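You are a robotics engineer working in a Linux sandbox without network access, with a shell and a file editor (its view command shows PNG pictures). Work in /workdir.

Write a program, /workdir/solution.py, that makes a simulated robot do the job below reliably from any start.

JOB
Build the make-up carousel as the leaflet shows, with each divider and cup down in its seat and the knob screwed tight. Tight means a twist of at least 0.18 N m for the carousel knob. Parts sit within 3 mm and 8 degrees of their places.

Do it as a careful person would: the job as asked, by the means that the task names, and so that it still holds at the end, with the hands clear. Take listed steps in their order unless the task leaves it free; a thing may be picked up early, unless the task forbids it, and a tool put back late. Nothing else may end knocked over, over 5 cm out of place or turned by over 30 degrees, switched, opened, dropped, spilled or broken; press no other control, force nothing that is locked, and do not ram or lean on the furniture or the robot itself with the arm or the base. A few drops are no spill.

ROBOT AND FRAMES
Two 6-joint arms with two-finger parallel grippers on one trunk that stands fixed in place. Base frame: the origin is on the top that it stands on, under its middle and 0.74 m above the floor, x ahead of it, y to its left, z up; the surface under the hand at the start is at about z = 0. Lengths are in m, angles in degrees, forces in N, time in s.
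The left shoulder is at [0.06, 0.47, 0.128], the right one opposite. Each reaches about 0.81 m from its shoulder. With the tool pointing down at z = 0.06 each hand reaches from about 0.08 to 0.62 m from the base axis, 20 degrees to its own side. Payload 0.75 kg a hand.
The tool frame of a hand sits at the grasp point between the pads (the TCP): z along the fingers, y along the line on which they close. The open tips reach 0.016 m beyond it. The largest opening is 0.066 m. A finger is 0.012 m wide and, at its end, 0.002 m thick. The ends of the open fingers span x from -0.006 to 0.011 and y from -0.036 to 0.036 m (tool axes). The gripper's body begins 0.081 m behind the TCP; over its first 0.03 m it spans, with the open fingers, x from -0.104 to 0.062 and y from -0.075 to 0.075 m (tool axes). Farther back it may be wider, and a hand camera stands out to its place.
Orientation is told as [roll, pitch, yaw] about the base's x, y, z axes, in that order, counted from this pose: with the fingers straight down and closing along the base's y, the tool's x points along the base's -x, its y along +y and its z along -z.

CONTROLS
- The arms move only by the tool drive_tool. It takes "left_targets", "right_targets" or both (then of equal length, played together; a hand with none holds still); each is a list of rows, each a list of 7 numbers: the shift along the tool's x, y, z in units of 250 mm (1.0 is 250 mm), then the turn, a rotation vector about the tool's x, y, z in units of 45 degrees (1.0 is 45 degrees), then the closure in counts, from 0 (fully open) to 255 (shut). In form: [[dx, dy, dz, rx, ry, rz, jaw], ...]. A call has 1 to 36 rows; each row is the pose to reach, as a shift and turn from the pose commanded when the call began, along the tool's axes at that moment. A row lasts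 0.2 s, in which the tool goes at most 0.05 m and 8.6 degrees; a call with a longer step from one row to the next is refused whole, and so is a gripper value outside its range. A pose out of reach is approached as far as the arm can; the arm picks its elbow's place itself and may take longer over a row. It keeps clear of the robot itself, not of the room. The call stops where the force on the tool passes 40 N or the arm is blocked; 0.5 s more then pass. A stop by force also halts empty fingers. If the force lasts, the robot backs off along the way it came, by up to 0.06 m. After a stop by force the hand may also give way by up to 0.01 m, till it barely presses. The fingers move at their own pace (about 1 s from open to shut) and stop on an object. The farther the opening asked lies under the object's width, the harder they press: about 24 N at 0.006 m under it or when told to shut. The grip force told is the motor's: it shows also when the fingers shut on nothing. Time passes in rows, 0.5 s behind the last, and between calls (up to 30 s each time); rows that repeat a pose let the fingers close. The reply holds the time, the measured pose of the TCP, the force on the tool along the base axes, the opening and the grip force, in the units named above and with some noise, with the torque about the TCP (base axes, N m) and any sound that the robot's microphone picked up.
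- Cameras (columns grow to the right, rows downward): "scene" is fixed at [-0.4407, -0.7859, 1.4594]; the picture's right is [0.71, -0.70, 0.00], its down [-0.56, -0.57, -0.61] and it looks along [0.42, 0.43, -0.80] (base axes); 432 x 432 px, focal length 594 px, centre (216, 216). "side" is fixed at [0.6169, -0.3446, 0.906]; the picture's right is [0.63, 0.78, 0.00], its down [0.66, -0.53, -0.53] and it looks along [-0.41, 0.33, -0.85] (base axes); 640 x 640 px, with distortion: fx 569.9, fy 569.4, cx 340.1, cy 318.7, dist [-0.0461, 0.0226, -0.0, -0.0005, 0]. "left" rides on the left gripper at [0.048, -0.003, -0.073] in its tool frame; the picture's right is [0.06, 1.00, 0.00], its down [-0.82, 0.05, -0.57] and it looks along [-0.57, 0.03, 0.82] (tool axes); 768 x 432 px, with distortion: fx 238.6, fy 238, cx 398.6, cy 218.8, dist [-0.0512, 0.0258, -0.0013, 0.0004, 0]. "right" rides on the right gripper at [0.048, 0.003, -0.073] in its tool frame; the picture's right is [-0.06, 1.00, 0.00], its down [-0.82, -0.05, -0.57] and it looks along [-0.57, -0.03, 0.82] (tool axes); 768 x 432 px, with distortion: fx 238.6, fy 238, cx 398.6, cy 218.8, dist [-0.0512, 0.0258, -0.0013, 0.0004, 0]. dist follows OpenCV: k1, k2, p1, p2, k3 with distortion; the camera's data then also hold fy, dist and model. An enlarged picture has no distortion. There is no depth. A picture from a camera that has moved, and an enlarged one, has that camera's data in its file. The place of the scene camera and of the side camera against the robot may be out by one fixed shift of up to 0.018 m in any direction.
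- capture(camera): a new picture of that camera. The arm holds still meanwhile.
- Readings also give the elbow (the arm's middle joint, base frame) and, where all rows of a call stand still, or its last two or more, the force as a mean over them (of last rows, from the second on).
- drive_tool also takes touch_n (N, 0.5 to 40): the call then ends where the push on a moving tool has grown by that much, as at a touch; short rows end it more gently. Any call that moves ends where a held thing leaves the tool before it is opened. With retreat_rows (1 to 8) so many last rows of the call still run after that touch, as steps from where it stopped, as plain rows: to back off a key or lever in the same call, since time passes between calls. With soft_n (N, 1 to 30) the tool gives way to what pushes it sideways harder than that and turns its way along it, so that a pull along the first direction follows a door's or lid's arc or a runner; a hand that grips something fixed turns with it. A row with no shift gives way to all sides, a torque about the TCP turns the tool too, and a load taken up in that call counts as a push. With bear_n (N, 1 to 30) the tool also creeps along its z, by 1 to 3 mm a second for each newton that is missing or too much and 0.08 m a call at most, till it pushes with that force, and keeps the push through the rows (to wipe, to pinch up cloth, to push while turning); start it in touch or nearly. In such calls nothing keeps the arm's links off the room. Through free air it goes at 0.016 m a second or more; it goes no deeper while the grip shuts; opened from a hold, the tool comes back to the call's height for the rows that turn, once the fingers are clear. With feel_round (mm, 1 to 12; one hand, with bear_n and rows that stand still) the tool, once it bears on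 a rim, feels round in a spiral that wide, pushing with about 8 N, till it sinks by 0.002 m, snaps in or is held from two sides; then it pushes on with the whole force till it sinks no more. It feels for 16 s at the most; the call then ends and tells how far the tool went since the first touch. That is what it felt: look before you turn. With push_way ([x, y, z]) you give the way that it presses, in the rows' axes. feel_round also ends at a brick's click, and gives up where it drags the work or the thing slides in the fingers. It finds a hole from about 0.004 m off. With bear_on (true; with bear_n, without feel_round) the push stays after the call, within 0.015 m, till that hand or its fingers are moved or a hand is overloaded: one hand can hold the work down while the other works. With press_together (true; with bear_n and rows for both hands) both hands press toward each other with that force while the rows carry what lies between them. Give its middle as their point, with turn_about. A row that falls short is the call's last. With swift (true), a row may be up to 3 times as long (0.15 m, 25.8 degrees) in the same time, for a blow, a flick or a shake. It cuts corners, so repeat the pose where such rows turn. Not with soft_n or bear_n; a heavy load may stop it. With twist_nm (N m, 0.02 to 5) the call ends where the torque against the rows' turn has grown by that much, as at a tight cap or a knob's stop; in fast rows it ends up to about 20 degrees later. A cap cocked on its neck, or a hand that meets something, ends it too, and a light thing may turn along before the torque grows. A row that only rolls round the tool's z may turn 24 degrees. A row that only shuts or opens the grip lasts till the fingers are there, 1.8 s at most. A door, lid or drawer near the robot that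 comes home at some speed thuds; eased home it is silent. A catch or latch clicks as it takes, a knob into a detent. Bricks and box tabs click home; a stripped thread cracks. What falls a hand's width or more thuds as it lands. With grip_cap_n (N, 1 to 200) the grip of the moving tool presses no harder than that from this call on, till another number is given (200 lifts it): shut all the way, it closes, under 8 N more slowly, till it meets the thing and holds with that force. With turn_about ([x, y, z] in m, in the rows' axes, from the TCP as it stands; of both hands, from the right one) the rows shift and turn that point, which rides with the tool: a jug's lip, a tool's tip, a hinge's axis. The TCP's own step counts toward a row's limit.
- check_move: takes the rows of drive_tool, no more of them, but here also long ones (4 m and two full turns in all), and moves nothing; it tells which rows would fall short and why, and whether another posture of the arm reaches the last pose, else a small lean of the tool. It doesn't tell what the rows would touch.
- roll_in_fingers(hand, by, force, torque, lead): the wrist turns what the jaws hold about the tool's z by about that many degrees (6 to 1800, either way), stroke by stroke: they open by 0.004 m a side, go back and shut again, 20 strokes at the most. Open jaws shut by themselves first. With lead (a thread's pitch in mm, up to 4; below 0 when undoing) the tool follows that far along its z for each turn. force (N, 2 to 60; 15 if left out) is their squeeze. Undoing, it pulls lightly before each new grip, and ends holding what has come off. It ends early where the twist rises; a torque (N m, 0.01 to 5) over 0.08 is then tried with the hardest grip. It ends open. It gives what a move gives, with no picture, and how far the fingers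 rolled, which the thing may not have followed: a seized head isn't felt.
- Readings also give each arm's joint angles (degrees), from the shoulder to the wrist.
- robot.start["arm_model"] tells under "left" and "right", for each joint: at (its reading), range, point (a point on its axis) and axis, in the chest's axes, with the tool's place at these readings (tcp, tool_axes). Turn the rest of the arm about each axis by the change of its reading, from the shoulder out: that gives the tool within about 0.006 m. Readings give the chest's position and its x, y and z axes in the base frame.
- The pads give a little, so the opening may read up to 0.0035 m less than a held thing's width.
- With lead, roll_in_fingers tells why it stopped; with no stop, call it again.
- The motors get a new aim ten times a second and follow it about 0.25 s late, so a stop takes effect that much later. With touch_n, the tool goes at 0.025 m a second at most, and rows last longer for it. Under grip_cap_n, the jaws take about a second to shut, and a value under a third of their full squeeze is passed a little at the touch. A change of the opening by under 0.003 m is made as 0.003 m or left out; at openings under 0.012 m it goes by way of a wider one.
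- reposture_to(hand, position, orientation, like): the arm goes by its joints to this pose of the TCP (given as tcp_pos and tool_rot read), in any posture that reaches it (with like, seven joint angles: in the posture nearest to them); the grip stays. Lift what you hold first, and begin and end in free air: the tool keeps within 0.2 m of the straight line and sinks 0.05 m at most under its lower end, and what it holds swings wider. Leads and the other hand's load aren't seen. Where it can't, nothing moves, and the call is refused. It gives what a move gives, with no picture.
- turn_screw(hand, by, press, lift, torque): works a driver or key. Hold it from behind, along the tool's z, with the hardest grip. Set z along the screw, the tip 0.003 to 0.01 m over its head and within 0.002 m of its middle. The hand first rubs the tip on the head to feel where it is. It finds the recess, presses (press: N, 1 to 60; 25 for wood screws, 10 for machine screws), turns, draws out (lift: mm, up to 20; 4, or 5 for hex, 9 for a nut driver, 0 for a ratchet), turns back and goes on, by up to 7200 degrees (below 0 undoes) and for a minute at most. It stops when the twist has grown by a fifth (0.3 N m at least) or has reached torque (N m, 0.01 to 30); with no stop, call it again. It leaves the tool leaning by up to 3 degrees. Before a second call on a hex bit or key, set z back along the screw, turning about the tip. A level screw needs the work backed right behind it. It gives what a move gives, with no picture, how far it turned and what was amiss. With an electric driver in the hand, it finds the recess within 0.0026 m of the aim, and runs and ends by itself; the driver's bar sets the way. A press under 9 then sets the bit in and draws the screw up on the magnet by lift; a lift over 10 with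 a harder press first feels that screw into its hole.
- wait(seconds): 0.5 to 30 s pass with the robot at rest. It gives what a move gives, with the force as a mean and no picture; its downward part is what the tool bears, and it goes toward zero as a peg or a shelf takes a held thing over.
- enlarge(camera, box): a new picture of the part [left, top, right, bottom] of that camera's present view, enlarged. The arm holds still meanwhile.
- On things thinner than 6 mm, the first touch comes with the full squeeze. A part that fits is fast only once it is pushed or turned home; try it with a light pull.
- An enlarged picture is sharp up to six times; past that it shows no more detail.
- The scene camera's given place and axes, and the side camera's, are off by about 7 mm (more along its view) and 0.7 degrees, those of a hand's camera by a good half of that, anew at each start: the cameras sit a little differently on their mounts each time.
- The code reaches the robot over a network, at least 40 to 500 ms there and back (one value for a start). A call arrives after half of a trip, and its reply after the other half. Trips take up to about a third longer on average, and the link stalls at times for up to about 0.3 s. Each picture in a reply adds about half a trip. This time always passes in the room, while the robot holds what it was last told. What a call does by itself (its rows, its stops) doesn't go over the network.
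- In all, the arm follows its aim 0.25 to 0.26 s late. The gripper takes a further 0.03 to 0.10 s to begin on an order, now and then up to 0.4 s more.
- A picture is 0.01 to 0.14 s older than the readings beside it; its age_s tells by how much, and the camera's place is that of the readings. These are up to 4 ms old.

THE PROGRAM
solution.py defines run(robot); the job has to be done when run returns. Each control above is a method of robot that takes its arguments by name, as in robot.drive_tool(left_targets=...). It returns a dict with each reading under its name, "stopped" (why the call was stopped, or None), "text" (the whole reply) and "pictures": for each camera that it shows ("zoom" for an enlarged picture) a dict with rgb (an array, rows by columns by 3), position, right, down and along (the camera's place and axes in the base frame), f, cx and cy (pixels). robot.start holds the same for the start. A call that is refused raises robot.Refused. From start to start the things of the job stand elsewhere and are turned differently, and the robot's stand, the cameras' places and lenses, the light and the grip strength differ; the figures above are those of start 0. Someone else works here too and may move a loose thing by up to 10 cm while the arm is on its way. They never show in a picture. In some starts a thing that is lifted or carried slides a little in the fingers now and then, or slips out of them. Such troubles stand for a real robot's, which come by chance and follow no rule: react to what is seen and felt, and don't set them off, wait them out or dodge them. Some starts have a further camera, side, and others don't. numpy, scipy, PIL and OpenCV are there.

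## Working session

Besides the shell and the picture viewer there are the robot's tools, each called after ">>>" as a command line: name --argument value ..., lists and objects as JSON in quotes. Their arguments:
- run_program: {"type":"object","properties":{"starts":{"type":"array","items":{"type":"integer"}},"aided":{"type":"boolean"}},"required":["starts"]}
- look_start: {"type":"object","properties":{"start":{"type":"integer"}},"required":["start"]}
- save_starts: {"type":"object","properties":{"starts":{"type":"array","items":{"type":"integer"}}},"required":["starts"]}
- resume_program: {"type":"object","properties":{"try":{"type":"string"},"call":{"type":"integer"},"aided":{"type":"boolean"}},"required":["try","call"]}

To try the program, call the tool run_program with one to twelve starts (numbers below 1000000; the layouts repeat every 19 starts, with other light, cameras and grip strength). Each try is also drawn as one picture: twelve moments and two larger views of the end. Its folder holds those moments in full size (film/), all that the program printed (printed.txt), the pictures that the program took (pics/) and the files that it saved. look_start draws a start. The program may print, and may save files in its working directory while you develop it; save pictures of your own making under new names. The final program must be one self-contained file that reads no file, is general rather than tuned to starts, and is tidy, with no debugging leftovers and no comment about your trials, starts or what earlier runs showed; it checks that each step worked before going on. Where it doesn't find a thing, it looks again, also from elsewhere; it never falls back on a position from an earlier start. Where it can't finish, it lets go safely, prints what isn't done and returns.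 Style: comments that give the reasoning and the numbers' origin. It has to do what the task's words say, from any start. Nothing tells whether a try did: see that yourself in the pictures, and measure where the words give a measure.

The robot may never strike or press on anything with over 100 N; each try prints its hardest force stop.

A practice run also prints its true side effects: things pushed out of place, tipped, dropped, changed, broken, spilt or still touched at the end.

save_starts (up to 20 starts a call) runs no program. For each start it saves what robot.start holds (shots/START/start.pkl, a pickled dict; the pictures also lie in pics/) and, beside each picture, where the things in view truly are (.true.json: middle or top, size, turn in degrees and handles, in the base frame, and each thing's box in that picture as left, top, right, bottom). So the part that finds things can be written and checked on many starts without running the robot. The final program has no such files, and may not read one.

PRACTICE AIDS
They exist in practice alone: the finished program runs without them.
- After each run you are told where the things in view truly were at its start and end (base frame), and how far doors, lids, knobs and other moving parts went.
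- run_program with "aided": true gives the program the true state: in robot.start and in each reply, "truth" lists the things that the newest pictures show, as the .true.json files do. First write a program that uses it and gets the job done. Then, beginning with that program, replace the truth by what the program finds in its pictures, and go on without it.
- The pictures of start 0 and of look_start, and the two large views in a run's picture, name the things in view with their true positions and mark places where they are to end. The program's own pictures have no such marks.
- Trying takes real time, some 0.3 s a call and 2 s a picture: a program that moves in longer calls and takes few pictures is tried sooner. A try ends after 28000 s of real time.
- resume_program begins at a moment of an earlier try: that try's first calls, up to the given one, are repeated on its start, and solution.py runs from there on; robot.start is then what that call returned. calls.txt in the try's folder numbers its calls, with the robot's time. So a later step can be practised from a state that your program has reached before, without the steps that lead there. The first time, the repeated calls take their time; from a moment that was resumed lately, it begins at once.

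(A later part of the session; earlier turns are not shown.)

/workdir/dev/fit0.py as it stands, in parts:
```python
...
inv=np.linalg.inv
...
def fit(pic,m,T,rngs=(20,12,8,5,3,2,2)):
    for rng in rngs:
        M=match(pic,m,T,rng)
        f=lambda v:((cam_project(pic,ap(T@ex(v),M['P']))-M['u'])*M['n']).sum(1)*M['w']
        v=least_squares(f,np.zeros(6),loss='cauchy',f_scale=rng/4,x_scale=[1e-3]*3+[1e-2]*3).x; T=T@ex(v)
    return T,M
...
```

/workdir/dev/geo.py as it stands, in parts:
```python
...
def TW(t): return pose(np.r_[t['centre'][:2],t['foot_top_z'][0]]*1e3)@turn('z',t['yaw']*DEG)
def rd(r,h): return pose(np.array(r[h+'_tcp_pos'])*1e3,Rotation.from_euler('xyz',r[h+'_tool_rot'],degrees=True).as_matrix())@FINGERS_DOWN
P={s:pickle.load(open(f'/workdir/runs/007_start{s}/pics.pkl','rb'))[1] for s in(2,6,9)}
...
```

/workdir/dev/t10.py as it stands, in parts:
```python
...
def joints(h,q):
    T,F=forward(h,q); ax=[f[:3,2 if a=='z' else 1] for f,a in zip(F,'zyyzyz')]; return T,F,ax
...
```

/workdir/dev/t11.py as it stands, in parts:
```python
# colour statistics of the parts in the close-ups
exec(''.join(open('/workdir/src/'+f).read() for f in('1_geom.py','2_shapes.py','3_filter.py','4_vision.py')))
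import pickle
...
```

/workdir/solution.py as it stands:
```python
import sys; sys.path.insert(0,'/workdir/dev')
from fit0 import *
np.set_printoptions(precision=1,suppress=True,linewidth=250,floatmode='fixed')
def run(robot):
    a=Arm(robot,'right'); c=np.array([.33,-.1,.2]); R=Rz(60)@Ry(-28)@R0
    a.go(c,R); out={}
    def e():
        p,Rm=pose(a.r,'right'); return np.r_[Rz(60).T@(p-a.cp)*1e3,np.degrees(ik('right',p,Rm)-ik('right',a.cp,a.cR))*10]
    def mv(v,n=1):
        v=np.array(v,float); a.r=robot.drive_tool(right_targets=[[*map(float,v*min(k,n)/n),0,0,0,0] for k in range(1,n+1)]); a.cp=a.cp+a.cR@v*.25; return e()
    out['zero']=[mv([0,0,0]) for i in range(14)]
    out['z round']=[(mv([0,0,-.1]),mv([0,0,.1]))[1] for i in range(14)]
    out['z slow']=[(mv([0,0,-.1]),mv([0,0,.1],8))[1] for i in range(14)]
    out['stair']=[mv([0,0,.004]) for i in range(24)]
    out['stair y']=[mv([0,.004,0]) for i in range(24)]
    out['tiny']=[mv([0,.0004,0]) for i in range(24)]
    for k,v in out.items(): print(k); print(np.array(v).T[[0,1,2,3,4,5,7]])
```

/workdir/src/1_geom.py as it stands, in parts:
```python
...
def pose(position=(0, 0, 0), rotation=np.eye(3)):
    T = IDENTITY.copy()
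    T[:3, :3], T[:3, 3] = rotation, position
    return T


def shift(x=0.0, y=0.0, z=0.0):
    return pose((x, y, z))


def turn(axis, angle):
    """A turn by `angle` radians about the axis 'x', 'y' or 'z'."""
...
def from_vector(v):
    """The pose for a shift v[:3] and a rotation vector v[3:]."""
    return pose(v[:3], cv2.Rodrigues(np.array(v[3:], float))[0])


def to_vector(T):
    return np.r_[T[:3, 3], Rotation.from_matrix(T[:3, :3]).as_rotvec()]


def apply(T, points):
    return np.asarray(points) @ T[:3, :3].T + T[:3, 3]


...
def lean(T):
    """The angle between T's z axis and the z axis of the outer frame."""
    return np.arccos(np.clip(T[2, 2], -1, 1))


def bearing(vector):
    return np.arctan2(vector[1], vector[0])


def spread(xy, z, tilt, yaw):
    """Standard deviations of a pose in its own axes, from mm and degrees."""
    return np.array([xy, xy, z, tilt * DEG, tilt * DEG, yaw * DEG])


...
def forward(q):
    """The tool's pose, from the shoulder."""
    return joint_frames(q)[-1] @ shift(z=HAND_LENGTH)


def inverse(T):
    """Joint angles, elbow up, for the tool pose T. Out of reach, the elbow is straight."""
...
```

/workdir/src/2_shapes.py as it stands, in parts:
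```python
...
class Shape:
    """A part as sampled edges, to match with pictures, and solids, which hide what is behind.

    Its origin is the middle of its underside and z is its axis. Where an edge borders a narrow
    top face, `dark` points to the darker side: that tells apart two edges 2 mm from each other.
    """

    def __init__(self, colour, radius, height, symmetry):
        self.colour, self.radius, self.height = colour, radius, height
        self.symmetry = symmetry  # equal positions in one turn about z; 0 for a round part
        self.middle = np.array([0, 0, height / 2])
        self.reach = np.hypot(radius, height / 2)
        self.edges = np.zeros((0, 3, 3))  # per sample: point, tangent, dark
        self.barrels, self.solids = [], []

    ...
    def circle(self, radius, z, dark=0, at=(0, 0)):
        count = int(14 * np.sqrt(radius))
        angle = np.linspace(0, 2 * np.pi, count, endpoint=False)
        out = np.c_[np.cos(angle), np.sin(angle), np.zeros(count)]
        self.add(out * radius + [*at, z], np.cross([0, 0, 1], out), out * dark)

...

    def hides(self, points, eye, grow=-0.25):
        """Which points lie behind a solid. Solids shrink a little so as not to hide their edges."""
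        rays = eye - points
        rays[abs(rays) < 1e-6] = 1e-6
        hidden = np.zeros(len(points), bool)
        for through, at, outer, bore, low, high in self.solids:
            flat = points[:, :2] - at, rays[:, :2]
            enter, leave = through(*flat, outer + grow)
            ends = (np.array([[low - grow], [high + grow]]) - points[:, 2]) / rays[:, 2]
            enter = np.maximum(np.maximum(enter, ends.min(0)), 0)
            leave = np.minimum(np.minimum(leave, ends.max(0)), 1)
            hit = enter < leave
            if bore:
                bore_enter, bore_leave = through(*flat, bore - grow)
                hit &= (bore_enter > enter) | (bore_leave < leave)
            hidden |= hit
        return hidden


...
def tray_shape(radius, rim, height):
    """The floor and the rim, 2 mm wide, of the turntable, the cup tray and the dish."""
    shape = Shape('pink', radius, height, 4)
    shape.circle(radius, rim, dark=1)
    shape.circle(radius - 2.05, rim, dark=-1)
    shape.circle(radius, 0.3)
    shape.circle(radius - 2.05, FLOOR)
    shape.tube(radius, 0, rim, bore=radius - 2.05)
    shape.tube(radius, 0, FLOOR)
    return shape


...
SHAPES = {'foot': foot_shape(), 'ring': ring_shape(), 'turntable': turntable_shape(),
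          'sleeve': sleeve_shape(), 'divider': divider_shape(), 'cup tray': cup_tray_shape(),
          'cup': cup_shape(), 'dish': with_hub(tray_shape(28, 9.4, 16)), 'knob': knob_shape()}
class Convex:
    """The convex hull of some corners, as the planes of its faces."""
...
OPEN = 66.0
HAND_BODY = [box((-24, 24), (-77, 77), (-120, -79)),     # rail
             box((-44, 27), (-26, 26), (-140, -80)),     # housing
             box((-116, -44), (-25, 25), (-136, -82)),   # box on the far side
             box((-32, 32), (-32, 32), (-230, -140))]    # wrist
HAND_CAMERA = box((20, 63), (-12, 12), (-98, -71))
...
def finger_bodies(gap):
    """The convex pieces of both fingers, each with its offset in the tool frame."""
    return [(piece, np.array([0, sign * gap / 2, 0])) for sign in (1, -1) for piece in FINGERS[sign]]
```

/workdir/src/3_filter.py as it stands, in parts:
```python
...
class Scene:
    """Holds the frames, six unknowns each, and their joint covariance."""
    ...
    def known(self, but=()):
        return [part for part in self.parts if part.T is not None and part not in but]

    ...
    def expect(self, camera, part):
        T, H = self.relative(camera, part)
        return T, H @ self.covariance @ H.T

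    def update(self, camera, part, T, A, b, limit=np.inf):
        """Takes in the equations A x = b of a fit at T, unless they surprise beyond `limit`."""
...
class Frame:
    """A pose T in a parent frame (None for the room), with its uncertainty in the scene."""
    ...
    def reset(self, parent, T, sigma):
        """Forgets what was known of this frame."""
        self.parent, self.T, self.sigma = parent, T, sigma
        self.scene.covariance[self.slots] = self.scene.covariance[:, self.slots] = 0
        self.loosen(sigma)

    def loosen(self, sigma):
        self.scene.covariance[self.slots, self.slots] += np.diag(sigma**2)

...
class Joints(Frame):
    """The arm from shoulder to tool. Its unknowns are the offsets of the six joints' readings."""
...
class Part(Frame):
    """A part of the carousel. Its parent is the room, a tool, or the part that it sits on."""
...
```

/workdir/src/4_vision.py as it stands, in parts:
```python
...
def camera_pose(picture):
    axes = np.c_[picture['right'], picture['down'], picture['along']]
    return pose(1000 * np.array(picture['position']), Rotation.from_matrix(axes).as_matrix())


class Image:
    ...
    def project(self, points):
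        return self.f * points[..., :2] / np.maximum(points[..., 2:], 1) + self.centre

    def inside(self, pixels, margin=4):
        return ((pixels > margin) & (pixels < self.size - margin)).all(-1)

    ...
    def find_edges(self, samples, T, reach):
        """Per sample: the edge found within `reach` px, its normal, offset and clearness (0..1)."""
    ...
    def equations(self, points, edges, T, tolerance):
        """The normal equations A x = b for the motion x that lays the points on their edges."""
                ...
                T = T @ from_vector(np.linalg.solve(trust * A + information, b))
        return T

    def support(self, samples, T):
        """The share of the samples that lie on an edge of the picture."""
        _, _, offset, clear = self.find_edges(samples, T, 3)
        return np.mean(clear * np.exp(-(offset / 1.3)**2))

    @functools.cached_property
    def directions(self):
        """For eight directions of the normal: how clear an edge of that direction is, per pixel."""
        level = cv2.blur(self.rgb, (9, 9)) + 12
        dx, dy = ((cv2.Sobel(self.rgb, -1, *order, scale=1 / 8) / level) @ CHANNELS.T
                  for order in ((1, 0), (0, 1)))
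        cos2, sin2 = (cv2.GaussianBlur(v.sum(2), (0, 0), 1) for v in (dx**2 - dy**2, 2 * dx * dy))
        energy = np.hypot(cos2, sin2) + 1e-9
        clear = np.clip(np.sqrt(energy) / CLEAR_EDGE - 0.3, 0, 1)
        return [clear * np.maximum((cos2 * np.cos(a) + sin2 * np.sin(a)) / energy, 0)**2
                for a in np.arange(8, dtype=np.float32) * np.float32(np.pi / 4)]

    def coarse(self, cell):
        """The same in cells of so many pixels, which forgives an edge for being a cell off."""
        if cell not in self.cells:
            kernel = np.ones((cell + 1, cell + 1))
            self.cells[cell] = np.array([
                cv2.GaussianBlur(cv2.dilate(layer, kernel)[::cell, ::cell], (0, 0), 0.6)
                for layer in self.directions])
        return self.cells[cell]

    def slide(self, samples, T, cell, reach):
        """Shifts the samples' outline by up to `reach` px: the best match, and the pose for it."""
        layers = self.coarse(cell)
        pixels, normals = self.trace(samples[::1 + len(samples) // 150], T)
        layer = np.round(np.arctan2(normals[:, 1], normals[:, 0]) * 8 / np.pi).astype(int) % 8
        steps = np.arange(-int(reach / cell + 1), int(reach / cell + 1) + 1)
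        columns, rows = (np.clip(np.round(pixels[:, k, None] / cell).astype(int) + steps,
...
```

```bash
cd /workdir/src
python3 - <<'E'
s=open('2_shapes.py').read()
s=s.replace('''    def hides(self, points, eye, grow=-0.25):''','''    @functools.cached_property
    def cloud(self):
        """Points about 5 mm apart on the edges and walls, to keep the hand away from."""
        points = [self.edges[:, 0]]
        for through, at, outer, _, low, high in self.solids:
            angle = np.linspace(0, 2 * np.pi, 8 + int(np.max(outer)), endpoint=False)
            out = np.c_[np.cos(angle), np.sin(angle)] + 1e-6
            wall = at + out * through(0 * out, out, outer)[1][:, None]
            points += [np.c_[wall, np.full(len(wall), z)] for z in np.arange(high, low, -8)]
        points = np.concatenate(points)
        return points[np.unique(np.round(points / 4), axis=0, return_index=True)[1]]

    @functools.cached_property
    def hull(self):
        """A simple convex body round the part: its outermost points in 50 directions."""
        directions = [(np.cos(a), np.sin(a), z) for a in np.arange(12) * 30 * DEG
                      for z in (-2, -0.5, 0.5, 2)] + [(0, 0, 1), (0, 0, -1)]
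        return Convex(self.cloud[np.unique((self.cloud @ np.transpose(directions)).argmax(0))])

    def hides(self, points, eye, grow=-0.25):''')
open('2_shapes.py','w').write(s)
E
cat > 5_view.py <<'E'

# ---------------------------------------------------------------------------
# Following and finding parts in a hand camera's picture
# ---------------------------------------------------------------------------

BOARD = 6.0        # thickness of the boards that most parts stand on
GOOD_FIT = 0.55    # a right fit has 0.7 to 0.95 of its samples on edges, a wrong one under 0.5
SURPRISE = 40      # chi-square (6 degrees of freedom) beyond which a part has moved
MOVED = spread(5, 5, 5, 5)
# Fixed random directions, to try a fit from several sides of an uncertain pose.
SCATTER = np.random.default_rng(0).normal(size=(24, 6))


def colour_mask(rgb, colour):
    """Grey, cream and wood lie on one line of hues; pink and green lie off it, gold beyond."""
    level = np.log(rgb + 6)
    yellow = level[..., 1] - level[..., 2]
    red = level[..., 0] - level[..., 1] - yellow / 2
    if colour == 'pink':
        return (red > 0.13) & (yellow < 0.3)
    if colour == 'green':
        return (red < -0.13) & (level[..., 1] > level[..., 0] + 0.05)
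    if colour == 'gold':
        return yellow > 0.56
    return (abs(red) < 0.13) & (yellow < {'cream': 0.36, 'dark': 0.25}[colour])


def resting(shape, T):
    """T moved so that the part lies on z = 0, with its middle over the origin."""
    x, y, _ = apply(T, shape.middle)
    return shift(-x, -y, -apply(T, shape.cloud)[:, 2].min()) @ T


@functools.cache
def rest_poses(kind):
    """The ways in which a part may lie: upright, leaning on a board's edge, or fallen over."""
    shape = SHAPES[kind]
    period = 360 // shape.symmetry if shape.symmetry else 1
    attitudes = [(0, 0, yaw) for yaw in range(0, period, 15)]
    if shape.radius < 30:
        attitudes += itertools.product(range(0, 360, 60), [15], range(0, period, 23))
    fallen = {'sleeve': (180, 90, 68), 'cup': (360, 90), 'knob': (360, 76), 'dish': (90, 180)}
    span, *tilts = fallen.get(kind, (0,))
    attitudes += itertools.product(range(0, span, 18), tilts, [0])
    poses = [turn('z', way * DEG) @ turn('y', tilt * DEG) @ turn('z', yaw * DEG)
             for way, tilt, yaw in attitudes]
    if kind == 'divider':
        poses += [turn('z', yaw * DEG) @ turn('x', 90 * DEG) for yaw in range(0, 180, 15)]
    return [resting(shape, T) for T in poses]


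def in_work_area(points):
    """The stretch of table before the robot and short of the leaflet, which shows parts too."""
    return (points[..., 0] > 0) & (points[..., 0] < 520) & (abs(points[..., 1]) < 560)


class View(Image):
    """A picture of an arm's camera. It must be used up before that arm moves on."""

    def __init__(self, arm, picture):
        super().__init__(picture)
        self.arm, self.scene, self.camera = arm, arm.scene, arm.camera

    def unobstructed(self, points, own=None):
        """Which points show: in the picture, and behind no hand and no part but `own`."""
        free = self.inside(self.project(points)) & (points[:, 2] > 20)
        to_camera = inv(self.camera.place())
        rays = points / norm(points, axis=1)[:, None]
        for part in self.scene.known(but=[own]):
            T = to_camera @ part.place()
            middle = apply(T, part.shape.middle)
            near = free & (norm(np.cross(rays, middle), axis=1) < part.shape.reach)
            if near.any():
                free[near] = ~part.shape.hides(apply(inv(T), points[near]), inv(T)[:3, 3])
        for arm in self.scene.arms:
            T = inv(to_camera @ arm.tool.place())
            bodies = finger_bodies(arm.gap) if arm is self.arm else hand_bodies(arm.gap)
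            for body, offset in bodies:
                free &= ~body.hides(apply(T, points) - offset, T[:3, 3] - offset, grow=0.7)
        return free

    def visible(self, shape, T, own=None):
        samples = shape.samples(inv(T)[:3, 3])
        return samples[self.unobstructed(apply(T, samples[:, 0]), own)]

    def colour_share(self, shape, T, own=None):
        """How much of the part's visible surface has the part's colour."""
        inner = 0.85 * shape.cloud[::1 + len(shape.cloud) // 120] + 0.15 * shape.middle
        eye = inv(T)[:3, 3]
        inner = inner[shape.hides(eye + 1.5 * (inner - eye), eye, grow=0)]
        points = apply(T, inner)
        points = points[self.unobstructed(points * (1 - 5 / norm(eye)), own)]
        columns, rows = self.project(points).round().astype(int).T
        return colour_mask(self.rgb[rows, columns], shape.colour).sum() / (len(points) + 1)

    def scale(self, shape, T):
        """Pixels per mm at the part."""
        return self.f / max(apply(T, shape.middle)[2], 40)

    def refine(self, shape, T, expected, covariance, reach, own=None):
        """Fits from T, narrowing down from `reach` px. Gives a score (0..1) and the pose."""
        information = inv(covariance)
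        for reaches in [reach * 0.65**k for k in range(8) if reach * 0.65**k > 3.5], [3, 2], None:
            samples = self.visible(shape, T, own)
            if len(samples) < 20:
                return 0, T
            if reaches is not None:
                T = self.fit(samples, T, expected, information, reaches)
        # A few samples match by chance more easily than many.
        return self.support(samples, T) * len(samples) / (len(samples) + 8), T

    def match(self, part, expected, covariance):
        """The best fit of a part near its expected pose."""
        shape = part.shape
        samples = self.visible(shape, expected, part)
        if len(samples) < 20:
            return None, expected
        poses = [expected @ from_vector(v) for v in SCATTER @ np.linalg.cholesky(covariance).T]
        pixels = self.project(np.array([apply(T, samples[:, 0]) for T in poses]))
        doubt = np.sqrt(pixels.var(0).sum(1).mean())
        cell = int(np.clip(doubt / 5, 1, 6))
        slid = sorted((self.slide(samples, T, cell, min(2 * doubt, 14 * cell))
                       for T in [expected] + poses), key=lambda result: -result[0])
        fits = [self.refine(shape, T, expected, covariance, reach, part)
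                for T, reach in [(expected, min(2 + 2 * doubt, 10)), (slid[0][1], 3 + 3 * cell)]
                + [(T, 2 + 2 * cell) for _, T in slid[1:3]]]

        def merit(result):
            miss = to_vector(inv(expected) @ result[1])
            return result[0] - 0.002 * miss @ np.linalg.solve(covariance, miss)
        return max(fits, key=merit)

    def measure(self, part, T):
        """The equations of the fit at T, weakened for errors that all its samples share."""
        samples = self.visible(part.shape, T, part)
        A, b = self.equations(samples[:, 0], self.find_edges(samples, T, 2), T, 1)
        # The shapes are good to 0.15 mm. An error in size reads as one in distance.
        size = np.sqrt(samples[:, 0].var(0).sum())
        depth = inv(T)[:3, 3] * 0.1 / size
        shared = np.diag(np.r_[np.full(3, 0.15), np.full(3, 0.1 / size + 0.03 * DEG)]**2)
        shared[:3, :3] += np.outer(depth, depth)
        weaken = inv(np.eye(6) + A @ shared)
        return T, weaken @ A, weaken @ b

    def track(self, part):
        """Updates a known part. True: seen. False: not where it should be. None: out of sight."""
        expected, covariance = self.scene.expect(self.camera, part)
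        covariance = covariance + np.diag(spread(0.4, 0.4, 0.3, 0.3)**2)
        score, T = self.match(part, expected, covariance)
        if score is None:
            return None
        if score < GOOD_FIT:
            return False
        self.take(part, T)
        return True

    def take(self, part, T):
        measurement = self.measure(part, T)
        if not self.scene.update(self.camera, part, *measurement, limit=SURPRISE):
            part.loosen(MOVED)
            self.scene.update(self.camera, part, *measurement)
        self.measured = part, measurement

    def seeds(self, shape, own, count):
        """Places in the room, at the part's height, that show its colour and edges all round."""
        camera = self.camera.place()
        pixels = np.mgrid[4:self.size[0]:4, 4:self.size[1]:4].reshape(2, -1).T
        rays = np.c_[(pixels - self.centre) / self.f, np.ones(len(pixels))]
        height = min(shape.height / 2, 20) + BOARD / 2
        depth = (camera[2, 3] - height) / np.maximum(-rays @ camera[2, :3], 0.3)
        places = apply(camera, rays * depth[:, None])
        radius = shape.radius * self.f / depth

        def window_mean(layer, size):
            total = cv2.integral(layer.astype(np.float32))
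            (x0, y0), (x1, y1) = (np.clip(pixels + side * size[:, None], 0, self.size).astype(int).T
                                  for side in (-1, 1))
            return (total[y1, x1] - total[y0, x1] - total[y1, x0] + total[y0, x0]) / (2 * size)**2

        edges = [window_mean(layer, 1.4 * radius) * radius for layer in self.directions]
        cornered = np.minimum(edges[:4], edges[4:]).max(0)
        coloured = window_mean(colour_mask(self.rgb, shape.colour), 0.7 * radius)
        if shape.colour == 'cream':  # it has more blue than the table and far more than wood
            blue = self.rgb[..., 2]
            coloured *= np.clip(window_mean(blue, 0.7 * radius)
                                / (window_mean(blue, 2 * radius) + 5), 0.5, 1.5)**2
        promise = coloured * np.minimum(cornered, 1.2) * (coloured > 0.25) * in_work_area(places)
        hopeful = np.flatnonzero(promise > 0.1)
        hopeful = hopeful[self.unobstructed((rays * depth[:, None])[hopeful], own)]
        found = []
        while len(hopeful) and len(found) < count:
            found.append(places[hopeful[promise[hopeful].argmax()]])
            hopeful = hopeful[norm(places[hopeful] - found[-1], axis=1) > shape.radius]
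        return found

    def search(self, part, places, sigma):
        """The best fits of a part lying in any way near these places, best first."""
        shape, to_camera = part.shape, inv(self.camera.place())
        guesses = []
        for place in places:
            here = []
            for rest in rest_poses(part.kind):
                T = to_camera @ shift(place[0], place[1], BOARD / 2) @ rest
                samples = shape.samples(inv(T)[:3, 3])
                radius = shape.radius * self.scale(shape, T)
                cell = int(np.clip(round(radius / 14), 1, 10))
                here.append((*self.slide(samples, T, cell, 0.8 * radius), cell))
            guesses += sorted(here, key=lambda guess: -guess[0])[:3]
        guesses = [(match * min(1, self.colour_share(shape, T, part) / 0.6), T, cell)
                   for match, T, cell in guesses]
        fits = []
        for _, T, cell in sorted(guesses, key=lambda guess: -guess[0])[:9]:
            score, T = self.refine(shape, T, T, np.diag(sigma**2), 3 + 2.5 * cell, part)
            fits.append((score * min(1, self.colour_share(shape, T, part) / 0.6), T))
        return sorted(fits, key=lambda fit: -fit[0])

E
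cat >> 2_shapes.py <<'E'

def hand_bodies(gap):
    return finger_bodies(gap) + [(body, np.zeros(3)) for body in HAND_BODY + [HAND_CAMERA]]

E
cat > 6_arm.py <<'E'

# ---------------------------------------------------------------------------
# Moving an arm
# ---------------------------------------------------------------------------

# Within the joints' ranges, and away from a straight elbow or wrist, where control is poor.
JOINT_LOW = np.array([-170, -85, 20, -130, 14, -165]) * DEG
JOINT_HIGH = np.array([170, 78, 156, 130, 122, 165]) * DEG
ROW_SHIFT, ROW_TURN = 22.0, 4.5 * DEG  # under half a row's limit, leaving room for the lead
POLE = np.array([(45 * np.cos(a), 45 * np.sin(a), z)
                 for a in np.arange(-4, 5) * 22 * DEG for z in range(0, 420, 15)])


class Trouble(Exception):
    """A step went wrong in a way that calls for a fresh look and another go."""


def read_pose(reply, side):
    rotation = Rotation.from_euler('xyz', reply[side + '_tool_rot'], degrees=True).as_matrix()
    return pose(1000 * np.array(reply[side + '_tcp_pos']), rotation) @ FINGERS_DOWN


def distance_between(A, B):
    """The shift and the turn from one pose to another, as two magnitudes."""
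    v = to_vector(inv(A) @ B)
    return norm(v[:3]), norm(v[3:])


def margin(q):
    """How far the joints are from the nearest of their limits."""
    return min((q - JOINT_LOW).min(), (JOINT_HIGH - q).min())


class Arm:
    """One arm. Its joint angles q are those that the motors read; tool poses are the true ones."""

    def __init__(self, scene, robot, side):
        self.scene, self.robot, self.side = scene, robot, side
        self.shoulder = pose(SHOULDER[side])
        self.command = read_pose(robot.start, side)
        self.mount = inv(self.command) @ camera_pose(robot.start['pictures'][side])
        self.lens = robot.start['pictures'][side]
        # The errors to learn: the base's seat, the joints' zeros and the camera's mount, sized by
        # the robot's description, and a small rest that changes with the posture.
        self.base = Frame(scene, None, self.shoulder, spread(4, 1.5, 0.4, 0.1))
        self.joints = Joints(scene, self.base, np.array([1.3, 0.6, 0.6, 3.5, 1.2, 4]) * DEG)
        self.tool = Frame(scene, self.joints, IDENTITY, spread(0.25, 0.25, 0.08, 0.08))
        self.camera = Frame(scene, self.tool, self.mount, spread(3.5, 3.5, 0.45, 0.45))
        # Friction: how far a joint's aim has to lead it when it goes up (first row) and down.
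        self.lead = np.array([[0.15, 0.5, 0.3, 0.3, 0.15, 0.15],
                              [-0.15, -0.8, -0.7, -0.1, -0.3, -0.15]]) * DEG
        self.last_lead = np.zeros(6)
        self.jaw, self.held = 0, None
        self.read(robot.start)
        self.last_seen = self.q
        scene.arms.append(self)

    @property
    def q(self):
        return self.joints.q

    def read(self, reply):
        self.joints.set(inverse(inv(self.shoulder) @ read_pose(reply, self.side)))
        self.gap = 1000 * reply[self.side + '_finger_gap']

    def pose_at(self, q):
        return self.base.T @ forward(q + self.joints.offsets) @ self.tool.T

    def solve(self, T):
        return inverse(inv(self.base.T) @ T @ inv(self.tool.T)) - self.joints.offsets

    def heading(self, point):
        """The direction from the shoulder to a point."""
        return bearing(point - self.shoulder[:3, 3])

    def drive(self, aims, **options):
        """Sends tool poses, as the motors count them, as rows. True if they all ran."""
        for first in range(0, len(aims), 36):
            chunk = aims[first:first + 36]
            rows = [(to_vector(inv(self.command) @ T) / np.repeat([250, 45 * DEG], 3)).tolist()
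                    + [self.jaw] for T in chunk]
            self.reply = self.robot.drive_tool(**{self.side + '_targets': rows}, **options)
            self.command = chunk[-1]
            for arm in self.scene.arms:
                arm.read(self.reply)
            if self.reply['stopped'] or any('out of reach' in key for key in self.reply):
                self.command, self.last_lead = read_pose(self.reply, self.side), np.zeros(6)
                return False
        return True

    def follow(self, path, learn=True, **options):
        """Goes through joint positions, leading each joint by its friction."""
        aims, previous, start = [], self.q, self.q
        for q in path:
            far, wide = distance_between(forward(previous), forward(q))
            count = int(max(far / ROW_SHIFT, wide / ROW_TURN, abs(q - previous).max() / ROW_TURN))
            # A joint that hardly has to move keeps its lead: reversing it would only shake the arm.
            share = np.clip(abs(q - previous) / (0.08 * DEG), 0, 1)**2
            lead = np.where(q > previous, *self.lead)
            self.last_lead = self.last_lead + share * (lead - self.last_lead)
            aims += [self.shoulder @ forward(between + self.last_lead)
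                     for between in np.linspace(previous, q, count + 2)[1:]]
            way, previous = np.sign(q - previous) * (share == 1), q
        # After a long way the arm needs two more rows to come to rest.
        if not self.drive(aims + aims[-1:] * 2 * (len(aims) > 1), **options):
            raise Trouble(f'the {self.side} arm stopped: {self.reply["stopped"]}')
        if learn:
            late = np.clip(path[-1] - self.q, -0.5 * DEG, 0.5 * DEG)
            self.lead += 0.35 * late * [way > 0, way < 0]
            self.lead[0] = np.maximum(self.lead[0], self.lead[1])

    def line(self, T, start=None):
        """Joint positions on the straight way to the tool pose T."""
        start = self.tool.place() if start is None else start
        step = to_vector(inv(start) @ T)
        count = 1 + int(max(norm(step[:3]) / 15, norm(step[3:]) / (3 * DEG)))
        return [self.solve(start @ from_vector(step * k / count)) for k in range(1, count + 1)]

    def go(self, T, within=None):
        """Moves straight to T and, if a tolerance is given, corrects what the readings show."""
        for _ in range(6):
            self.follow(self.line(T))
            if within is None or distance_between(self.tool.place(), T)[0] < within:
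                break

    def open_to(self, gap):
        """The fingers' counts run from 0 at the full opening to 255 when shut."""
        self.jaw = float(np.clip(255 * (1 - gap / OPEN), 0, 255))
        self.drive([self.command] * 2)

    def obstacles(self, but=()):
        """Points on all that this hand must stay clear of."""
        points = [apply(part.place(), part.shape.cloud)
                  for part in self.scene.known(but=[self.held, *but])]
        for other in self.scene.arms:
            if other is not self:
                points += [apply(other.tool.place(), body.corners + offset)
                           for body, offset in hand_bodies(other.gap)]
        return np.concatenate(points + [POLE])

    def clearance(self, T, points, gap, load=None, floor=BOARD + 10):
        """The least distance of the hand at T, and of its load, from points and surroundings.

        The pegs and rails on the boards stand 10 mm high, hence the floor. The leaflet rises from
        x = 500 and leans away from the robot.
        """
        points = apply(inv(T), points)
        points = points[norm(points - [0, 0, -50], axis=1) < (240 if load else 160)]
        least = 40.0
        for body, offset in hand_bodies(gap):
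            x, _, z = apply(T, body.corners + offset).T
            least = min(least, z.min() - floor, (510 + 0.4 * z - x).min(),
                        body.distance(points - offset).min(initial=least))
        if load:
            hull = load.shape.hull
            least = min(least, apply(T @ load.T, hull.corners)[:, 2].min() - floor,
                        hull.distance(apply(inv(load.T), points)).min(initial=least))
        return least

    def raised(self, q, height):
        """The posture q with the tool lifted to `height`, drawn in as far as the reach asks."""
        T = self.pose_at(q)
        T[2, 3] = max(T[2, 3], height)
        inward = self.shoulder[:2, 3] - T[:2, 3]
        while self.solve(T)[2] < min(q[2], 28 * DEG) - 1e-3:
            T[:2, 3] += 3 * inward / norm(inward)
        return self.solve(T)

    def travel(self, T):
        """Goes to T: up, across and down, no higher than it takes to pass 15 mm clear of all."""
        points, goal = self.obstacles(), self.solve(T)

        def room(q):
            return self.clearance(self.pose_at(q), points, self.gap, self.held)

        wanted = min(15, room(self.q) - 2, room(goal) - 2)
        lowest, best = min(self.tool.place()[2, 3], T[2, 3]), (-np.inf, None)
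        for height in lowest + np.arange(0, 260, 20):
            above_start, above_goal = self.raised(self.q, height), self.raised(goal, height)
            count = 2 + int(abs(above_goal - above_start).max() / (2.2 * DEG))
            across = list(np.linspace(above_start, above_goal, count))
            path = (self.line(self.pose_at(above_start)) + across[1:]
                    + self.line(T, self.pose_at(above_goal)))
            # Only near its ends may the way be as narrow as it is there.
            spare = np.inf
            for k, q in enumerate(path):
                spare = min(spare, room(q) - min(15, wanted + 4 * min(k, len(path) - 1 - k)))
                if spare < best[0]:
                    break
            best = max(best, (spare, path), key=lambda option: option[0])
            if spare >= 0:
                break
        self.follow(best[1])

    def look(self, points=None):
        """A picture, enlarged to what it takes to show these points, or all above the fingers."""
        box = np.array([[96.0, 0], [700, 340]])
        if points is not None:
            seen = apply(inv(self.camera.place()), points)
            flat = seen[:, :2] / np.maximum(seen[:, 2:], 10)
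            flat = flat * (1 + self.lens['dist'][0] * np.minimum((flat**2).sum(1), 1))[:, None]
            pixels = np.clip(flat * self.lens['f'] + [self.lens['cx'], self.lens['cy']],
                             0, [768, 432])
            # The picture comes back as 16 : 9, and sharp up to six times.
            rows = np.clip(max(np.ptp(pixels, axis=0) * [9 / 16, 1]) + 12, 80, 432)
            half = np.array([8 / 9, 0.5]) * rows
            middle = np.clip((pixels.min(0) + pixels.max(0)) / 2, half, [768, 432] - half)
            box = np.array([middle - half, middle + half])
        reply = self.robot.enlarge(camera=self.side, box=box.round().astype(int).ravel().tolist())
        picture = reply['pictures']['zoom']
        self.arrive(inverse(inv(self.shoulder) @ camera_pose(picture) @ inv(self.mount)))
        return View(self, picture)

    def arrive(self, q):
        """Sets the posture of a picture. The unmodelled rest fades over some 25 degrees of it."""
        kept = np.exp(-norm(q - self.last_seen) / (25 * DEG))
        self.joints.set(q)
        self.last_seen = q
        self.tool.T = from_vector(kept * to_vector(self.tool.T))
        self.scene.covariance[self.tool.slots] *= kept
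        self.scene.covariance[:, self.tool.slots] *= kept
        self.tool.loosen(self.tool.sigma * np.sqrt(1 - kept**2))

    def attitude(self, point, swing, tilt):
        """A tool orientation, swung from the direction to the point and tilted outward."""
        return turn('z', self.heading(point) + swing) @ turn('y', -tilt) @ FINGERS_DOWN

    def viewpoint(self, point, distance, swing=0.0, tilt=15 * DEG, floor=BOARD + 10):
        """A free pose near the given one from which the point shows well clear of the fingers."""
        points = self.obstacles()
        # The part of the picture above the fingertips lies about 12 degrees off the tool's z.
        sight = np.array([-np.sin(12 * DEG), 0, np.cos(12 * DEG)])
        changes = itertools.product((0, 30, 60, 110), (0, 20, -20, 45, -45), (0, 10, -10, 20, 35))
        for farther, aside, flatter in sorted(changes, key=lambda c: c[0] + abs(c[1]) + abs(c[2])):
            T = self.attitude(point, swing + aside * DEG, tilt + flatter * DEG)
            T[:3, 3] = point - T[:3, :3] @ (sight * (distance + farther) + self.mount[:3, 3])
            if (margin(self.solve(T)) > 0
                    and self.clearance(T, points, self.gap, self.held, floor) > 18):
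                return T
        return None

E
cat > 7_job.py <<'E'

# ---------------------------------------------------------------------------
# Getting to know the arms and the table
# ---------------------------------------------------------------------------

KIT = {'foot': 1, 'turntable': 1, 'cup tray': 1, 'cup': 4, 'dish': 1, 'knob': 1, 'divider': 4,
       'ring': 1, 'sleeve': 2}
POST_TOP = 170.0  # nothing on the table is higher, so above it a hand may move unseeing
UNSURE = spread(8, 5, 10, 10)


class Bench:
    """Both arms and all parts: finds the parts, and keeps track of them."""

    def __init__(self, robot):
        self.robot, self.scene = robot, Scene()
        self.left, self.right = (Arm(self.scene, robot, side) for side in ('left', 'right'))
        self.kit = {kind: [Part(self.scene, kind) for _ in range(count)]
                    for kind, count in KIT.items()}
        self.foot, self.turntable, self.tray = (self.kit[kind][0]
                                                for kind in ('foot', 'turntable', 'cup tray'))

    def park(self, arm):
        home = shift(300, 0.72 * arm.shoulder[1, 3], 260)
        arm.travel(home @ arm.attitude(home[:3, 3], 0, 10 * DEG))

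    def outline(self, camera, parts):
        """Points that bound these parts, with room for how unsure they are from this camera."""
        points = []
        for part in parts:
            doubt = 2.5 * np.sqrt(np.diag(self.scene.expect(camera, part)[1])[:3].max()) + 3
            corners = part.shape.hull.corners
            outward = corners - part.shape.middle
            points.append(apply(part.place(),
                                corners + doubt * outward / norm(outward, axis=1)[:, None]))
        return np.concatenate(points)

    def discover(self, view, part):
        """Looks for a lost part all over the picture."""
        shape = part.shape
        places = view.seeds(shape, part, 3 if shape.radius > 50 else 12)
        for score, T in view.search(part, places, spread(15, 15, 8, 10)):
            if score > GOOD_FIT + 0.05:
                part.reset(None, view.camera.place() @ T, UNSURE)
                view.take(part, T)
                return True
        return False

    def calibrate(self, arm, part, height):
        """Learns the arm's errors from several sides of a big part that lies level at `height`."""
        side = np.sign(arm.shoulder[1, 3])
        for x, y in (370, 260), (330, 130), (330, 380), (220, 260), (430, 200):
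            arm.travel(arm.viewpoint(np.array([x, side * y, 0]), 400, floor=POST_TOP))
            view = arm.look()
            if self.discover(view, part):
                break
        else:
            raise Trouble(f'the {part.kind} is not to be found')
        log = [(arm.q, view.measured[1])]
        for swing, tilt, distance in ((0, 5, 300), (45, 20, 300), (-45, 10, 300), (-30, 35, 300),
                                      (75, 5, 300), (10, 40, 300), (-75, 20, 300)):
            self.replay(arm, part, height, log)
            T = arm.viewpoint(apply(part.place(), [0, 0, 25]), distance, side * swing * DEG,
                              tilt * DEG, floor=POST_TOP - 15)
            if T is not None:
                arm.travel(T)
                view = arm.look(self.outline(arm.camera, [part]))
                if view.track(part):
                    log.append((arm.q, view.measured[1]))
        self.replay(arm, part, height, log)

    def replay(self, arm, part, height, log):
        """Errors of several degrees are not small: the filter starts over from its best guess."""
        now = arm.q
        for _ in range(2):
            for frame in arm.base, arm.joints, arm.tool, arm.camera:
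                frame.reset(frame.parent, frame.T, frame.sigma)
            level = shift(*part.T[:2, 3], height) @ turn('z', bearing(part.T[:, 0]))
            part.reset(None, level, spread(50, 0.2, 0.05, 20))
            for q, measurement in log:
                arm.arrive(q)
                self.scene.update(arm.camera, part, *measurement)
        arm.arrive(now)

    def survey(self, arm, spots):
        side = np.sign(arm.shoulder[1, 3])
        for x, y in spots:
            spot = np.array([x, side * y, 0])
            T = arm.viewpoint(spot, 300, tilt=5 * DEG, floor=POST_TOP - 15)
            if T is None:
                continue
            arm.travel(T)
            view = arm.look(spot + 130 * np.array([[1, 0, 0], [-1, 0, 0], [0, 1, 0], [0, -1, 0]]))
            for part in self.scene.known():
                view.track(part)
            for kind, parts in self.kit.items():
                for part in parts:
                    if part.T is None and not self.discover(view, part):
                        break


def run(robot):
    bench = Bench(robot)
    bench.park(bench.right)
    bench.calibrate(bench.left, bench.turntable, BOARD)
    bench.survey(bench.left, [(230, 340), (250, 170), (320, 30), (440, 100)])
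    bench.park(bench.left)
    bench.calibrate(bench.right, bench.tray, BOARD)
    bench.survey(bench.right, [(200, 330), (170, 130), (300, 170), (310, -20), (430, 100)])
E
cat > ../dev/tail.py <<'E'

# ======================= development only =======================
import pickle as _pk, os as _os, time as _time, sys as _sys
np.set_printoptions(precision=2, suppress=True, linewidth=200)
_S = dict(n=0, view=None, notes=[], t0=_time.process_time())
def _log(*a):
    with open('dev.log', 'a') as f: print(*a, file=f)
def _flush():
    v = _S['view']
    if v is None: return
    im = v.raw[:, :, ::-1].copy()
    for shape, T, col, txt, S in _S['notes']:
        if len(S):
            U = v.project(apply(T, S[:, 0]))
            for u in U: cv2.circle(im, tuple(np.round(np.clip(u, -999, 1999) * 16).astype(int)), 12, col, -1, cv2.LINE_AA, 4)
            cv2.putText(im, txt, tuple(np.clip(U.min(0), 12, 700).astype(int).tolist()), 0, 0.45, col, 1, cv2.LINE_AA)
    cv2.putText(im, f"{_S['n']} {v.arm.side}", (3, 425), 0, 0.6, (255, 255, 255), 2)
    _os.makedirs('v', exist_ok=True); cv2.imwrite(f"v/{_S['n']:03d}.jpg", im, [1, 88]); _S['view'] = None
def _wrap(cls, name):
    def deco(f):
        orig = getattr(cls, name); setattr(cls, name, lambda *a, **k: f(orig, *a, **k))
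    return deco
@_wrap(View, '__init__')
def _(o, self, arm, picture):
    _flush(); o(self, arm, picture); self.raw = picture['rgb']; _S.update(n=_S['n'] + 1, view=self, notes=[]); _S['scene'] = arm.scene
    _log(f"-- view {_S['n']} {arm.side} f={self.f:.0f} call {_S.get('calls')} cpu {_time.process_time() - _S['t0']:.0f}")
@_wrap(View, 'match')
def _(o, self, part, expected, cov):
    score, T = o(self, part, expected, cov)
    if score is not None:
        S = self.visible(part.shape, T, part)
        _S['notes'].append((part.shape, T, (0, 255, 0) if score >= GOOD_FIT else (0, 0, 255), f'{part.kind} {score:.2f}', S))
        _log(f'   match {part.kind} {score:.2f} n={len(S)} d', to_vector(inv(expected) @ T) / spread(1, 1, 1, 1), 'sd', np.sqrt(np.diag(cov)) / spread(1, 1, 1, 1))
    return score, T
@_wrap(View, 'search')
def _(o, self, part, places, *a, **k):
    r = o(self, part, places, *a, **k)
    if r:
        _S['notes'].append((part.shape, r[0][1], (255, 255, 0) if r[0][0] >= GOOD_FIT else (255, 0, 255), f'{part.kind}? {r[0][0]:.2f}', self.visible(part.shape, r[0][1], part)))
        W = self.camera.place() @ r[0][1]
        _log(f'   search {part.kind} seeds {len(places)}', np.array([x[0] for x in r[:5]]), apply(W, part.shape.middle), f'lean {lean(W) / DEG:.0f}')
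    return r
@_wrap(Scene, 'update')
def _(o, self, camera, part, *a, **k):
    r = o(self, camera, part, *a, **k)
    if not r: _log('   SURPRISE', part.kind)
    return r
class _Rec:
    def __init__(s, robot): s.r = robot; s.start = robot.start; s.Refused = robot.Refused; s.f = open('rec.pkl', 'wb'); _pk.dump(robot.start, s.f); _S['calls'] = 0
    def __getattr__(s, name):
        def call(**k):
            r = getattr(s.r, name)(**k); _S['calls'] += 1; _S['last'] = r
            _pk.dump((name, k, r), s.f); s.f.flush()
            if r.get('stopped'): _log('   STOPPED', _S['calls'], r['stopped'])
            odd = [x for x in r if x not in s.start and x not in ('stopped', 'text', 'pictures', 'truth') and 'mean' not in x and 'joints allow' not in x]
            if odd: _log('   NOTE', _S['calls'], {x: r[x] for x in odd})
            return r
        return call
def _state():
    sc = _S.get('scene')
    if not sc: return
    for a in sc.arms: _log(a.side, 'off', a.joints.offsets / DEG, 'mount', to_vector(inv(a.mount) @ a.camera.T) / spread(1, 1, 1, 1), 'sd', np.sqrt(np.diag(sc.covariance)[a.camera.slots])[:3], 'base', to_vector(inv(a.shoulder) @ a.base.T) / spread(1, 1, 1, 1), 'lead', (a.lead / DEG).ravel())
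    for p in sc.parts: _log('PART', p.kind, *(() if p.T is None else (p.middle(), f'lean {lean(p.place()) / DEG:.1f} yaw {bearing(p.place()[:, 0]) / DEG:.0f}')))
_run = run
def run(robot):
    import traceback
    open('dev.log', 'w').close()
    try: _run(robot if getattr(robot, 'offline', 0) else _Rec(robot))
    except Exception: _log(traceback.format_exc()); print(traceback.format_exc()[-600:])
    finally: _flush(); _state(); _log(f"cpu {_time.process_time() - _S['t0']:.0f}")
E
cat > ../build.sh <<'E'
#!/bin/bash
# build.sh [final] : joins src/*.py into solution.py, with the development tail unless "final"
cd /workdir; cat src/[0-9]*.py > solution.py; [ "$1" = final ] || cat dev/tail.py $1 >> solution.py
python3 -c "import sys; sys.dont_write_bytecode=True; import solution"
E
chmod +x ../build.sh; ../build.sh
```

```text
(no output)
```

>>> run_program --starts '[0]'

```text
start 0: the program ran to its end; ended at 259 s after 63 calls; force stops 0; side effects: none; picture: runs/010_start0/film.png
truly, at the start (base frame, m): carousel foot middle [0.33, 0.024, 0.026], turned -95.0 degrees; glide ring middle [0.259, 0.141, 0.011], turned -18.0 degrees; turntable tray middle [0.391, 0.27, 0.079], turned -87.0 degrees; carousel divider middle [0.231, 0.373, 0.035], turned 3.0 degrees; carousel divider middle [0.233, 0.324, 0.035], turned 3.0 degrees; carousel divider middle [0.235, 0.274, 0.035], turned 3.0 degrees; carousel divider middle [0.238, 0.224, 0.035], turned 3.0 degrees; carousel sleeve middle [0.275, -0.087, 0.023], turned -70.0 degrees; cup tray middle [0.408, -0.257, 0.016], turned -90.0 degrees; brush cup middle [0.181, -0.156, 0.027], turned 139.0 degrees; brush cup middle [0.258, -0.153, 0.029], turned -70.0 degrees; brush cup middle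 [0.221, -0.249, 0.029], turned 169.0 degrees; brush cup middle [0.225, -0.377, 0.023], turned 96.0 degrees; carousel sleeve middle [0.422, -0.15, 0.023], turned 131.0 degrees; ring dish middle [0.471, -0.064, 0.013], turned -179.0 degrees; carousel knob middle [0.482, 0.049, 0.016], turned 162.0 degrees
truly, at the end (base frame, m): carousel foot middle [0.33, 0.024, 0.026], turned -95.0 degrees; glide ring middle [0.259, 0.141, 0.011], turned -18.0 degrees; turntable tray middle [0.391, 0.27, 0.079], turned -87.0 degrees; carousel divider middle [0.231, 0.373, 0.035], turned 3.0 degrees; carousel divider middle [0.233, 0.324, 0.035], turned 3.0 degrees; carousel divider middle [0.235, 0.274, 0.035], turned 3.0 degrees; carousel divider middle [0.238, 0.224, 0.035], turned 3.0 degrees; carousel sleeve middle [0.275, -0.087, 0.023], turned -70.0 degrees; cup tray middle [0.408, -0.257, 0.016], turned -90.0 degrees; brush cup middle [0.181, -0.156, 0.027], turned 139.0 degrees; brush cup middle [0.258, -0.153, 0.029], turned -70.0 degrees; brush cup middle [0.221, -0.249, 0.029], turned 169.0 degrees; brush cup middle [0.225, -0.377, 0.023], turned 96.0 degrees; carousel sleeve middle [0.422, -0.15, 0.023], turned 131.0 degrees; ring dish middle [0.471, -0.064, 0.013], turned -179.0 degrees; carousel knob middle [0.482, 0.049, 0.016], turned 162.0 degrees
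```

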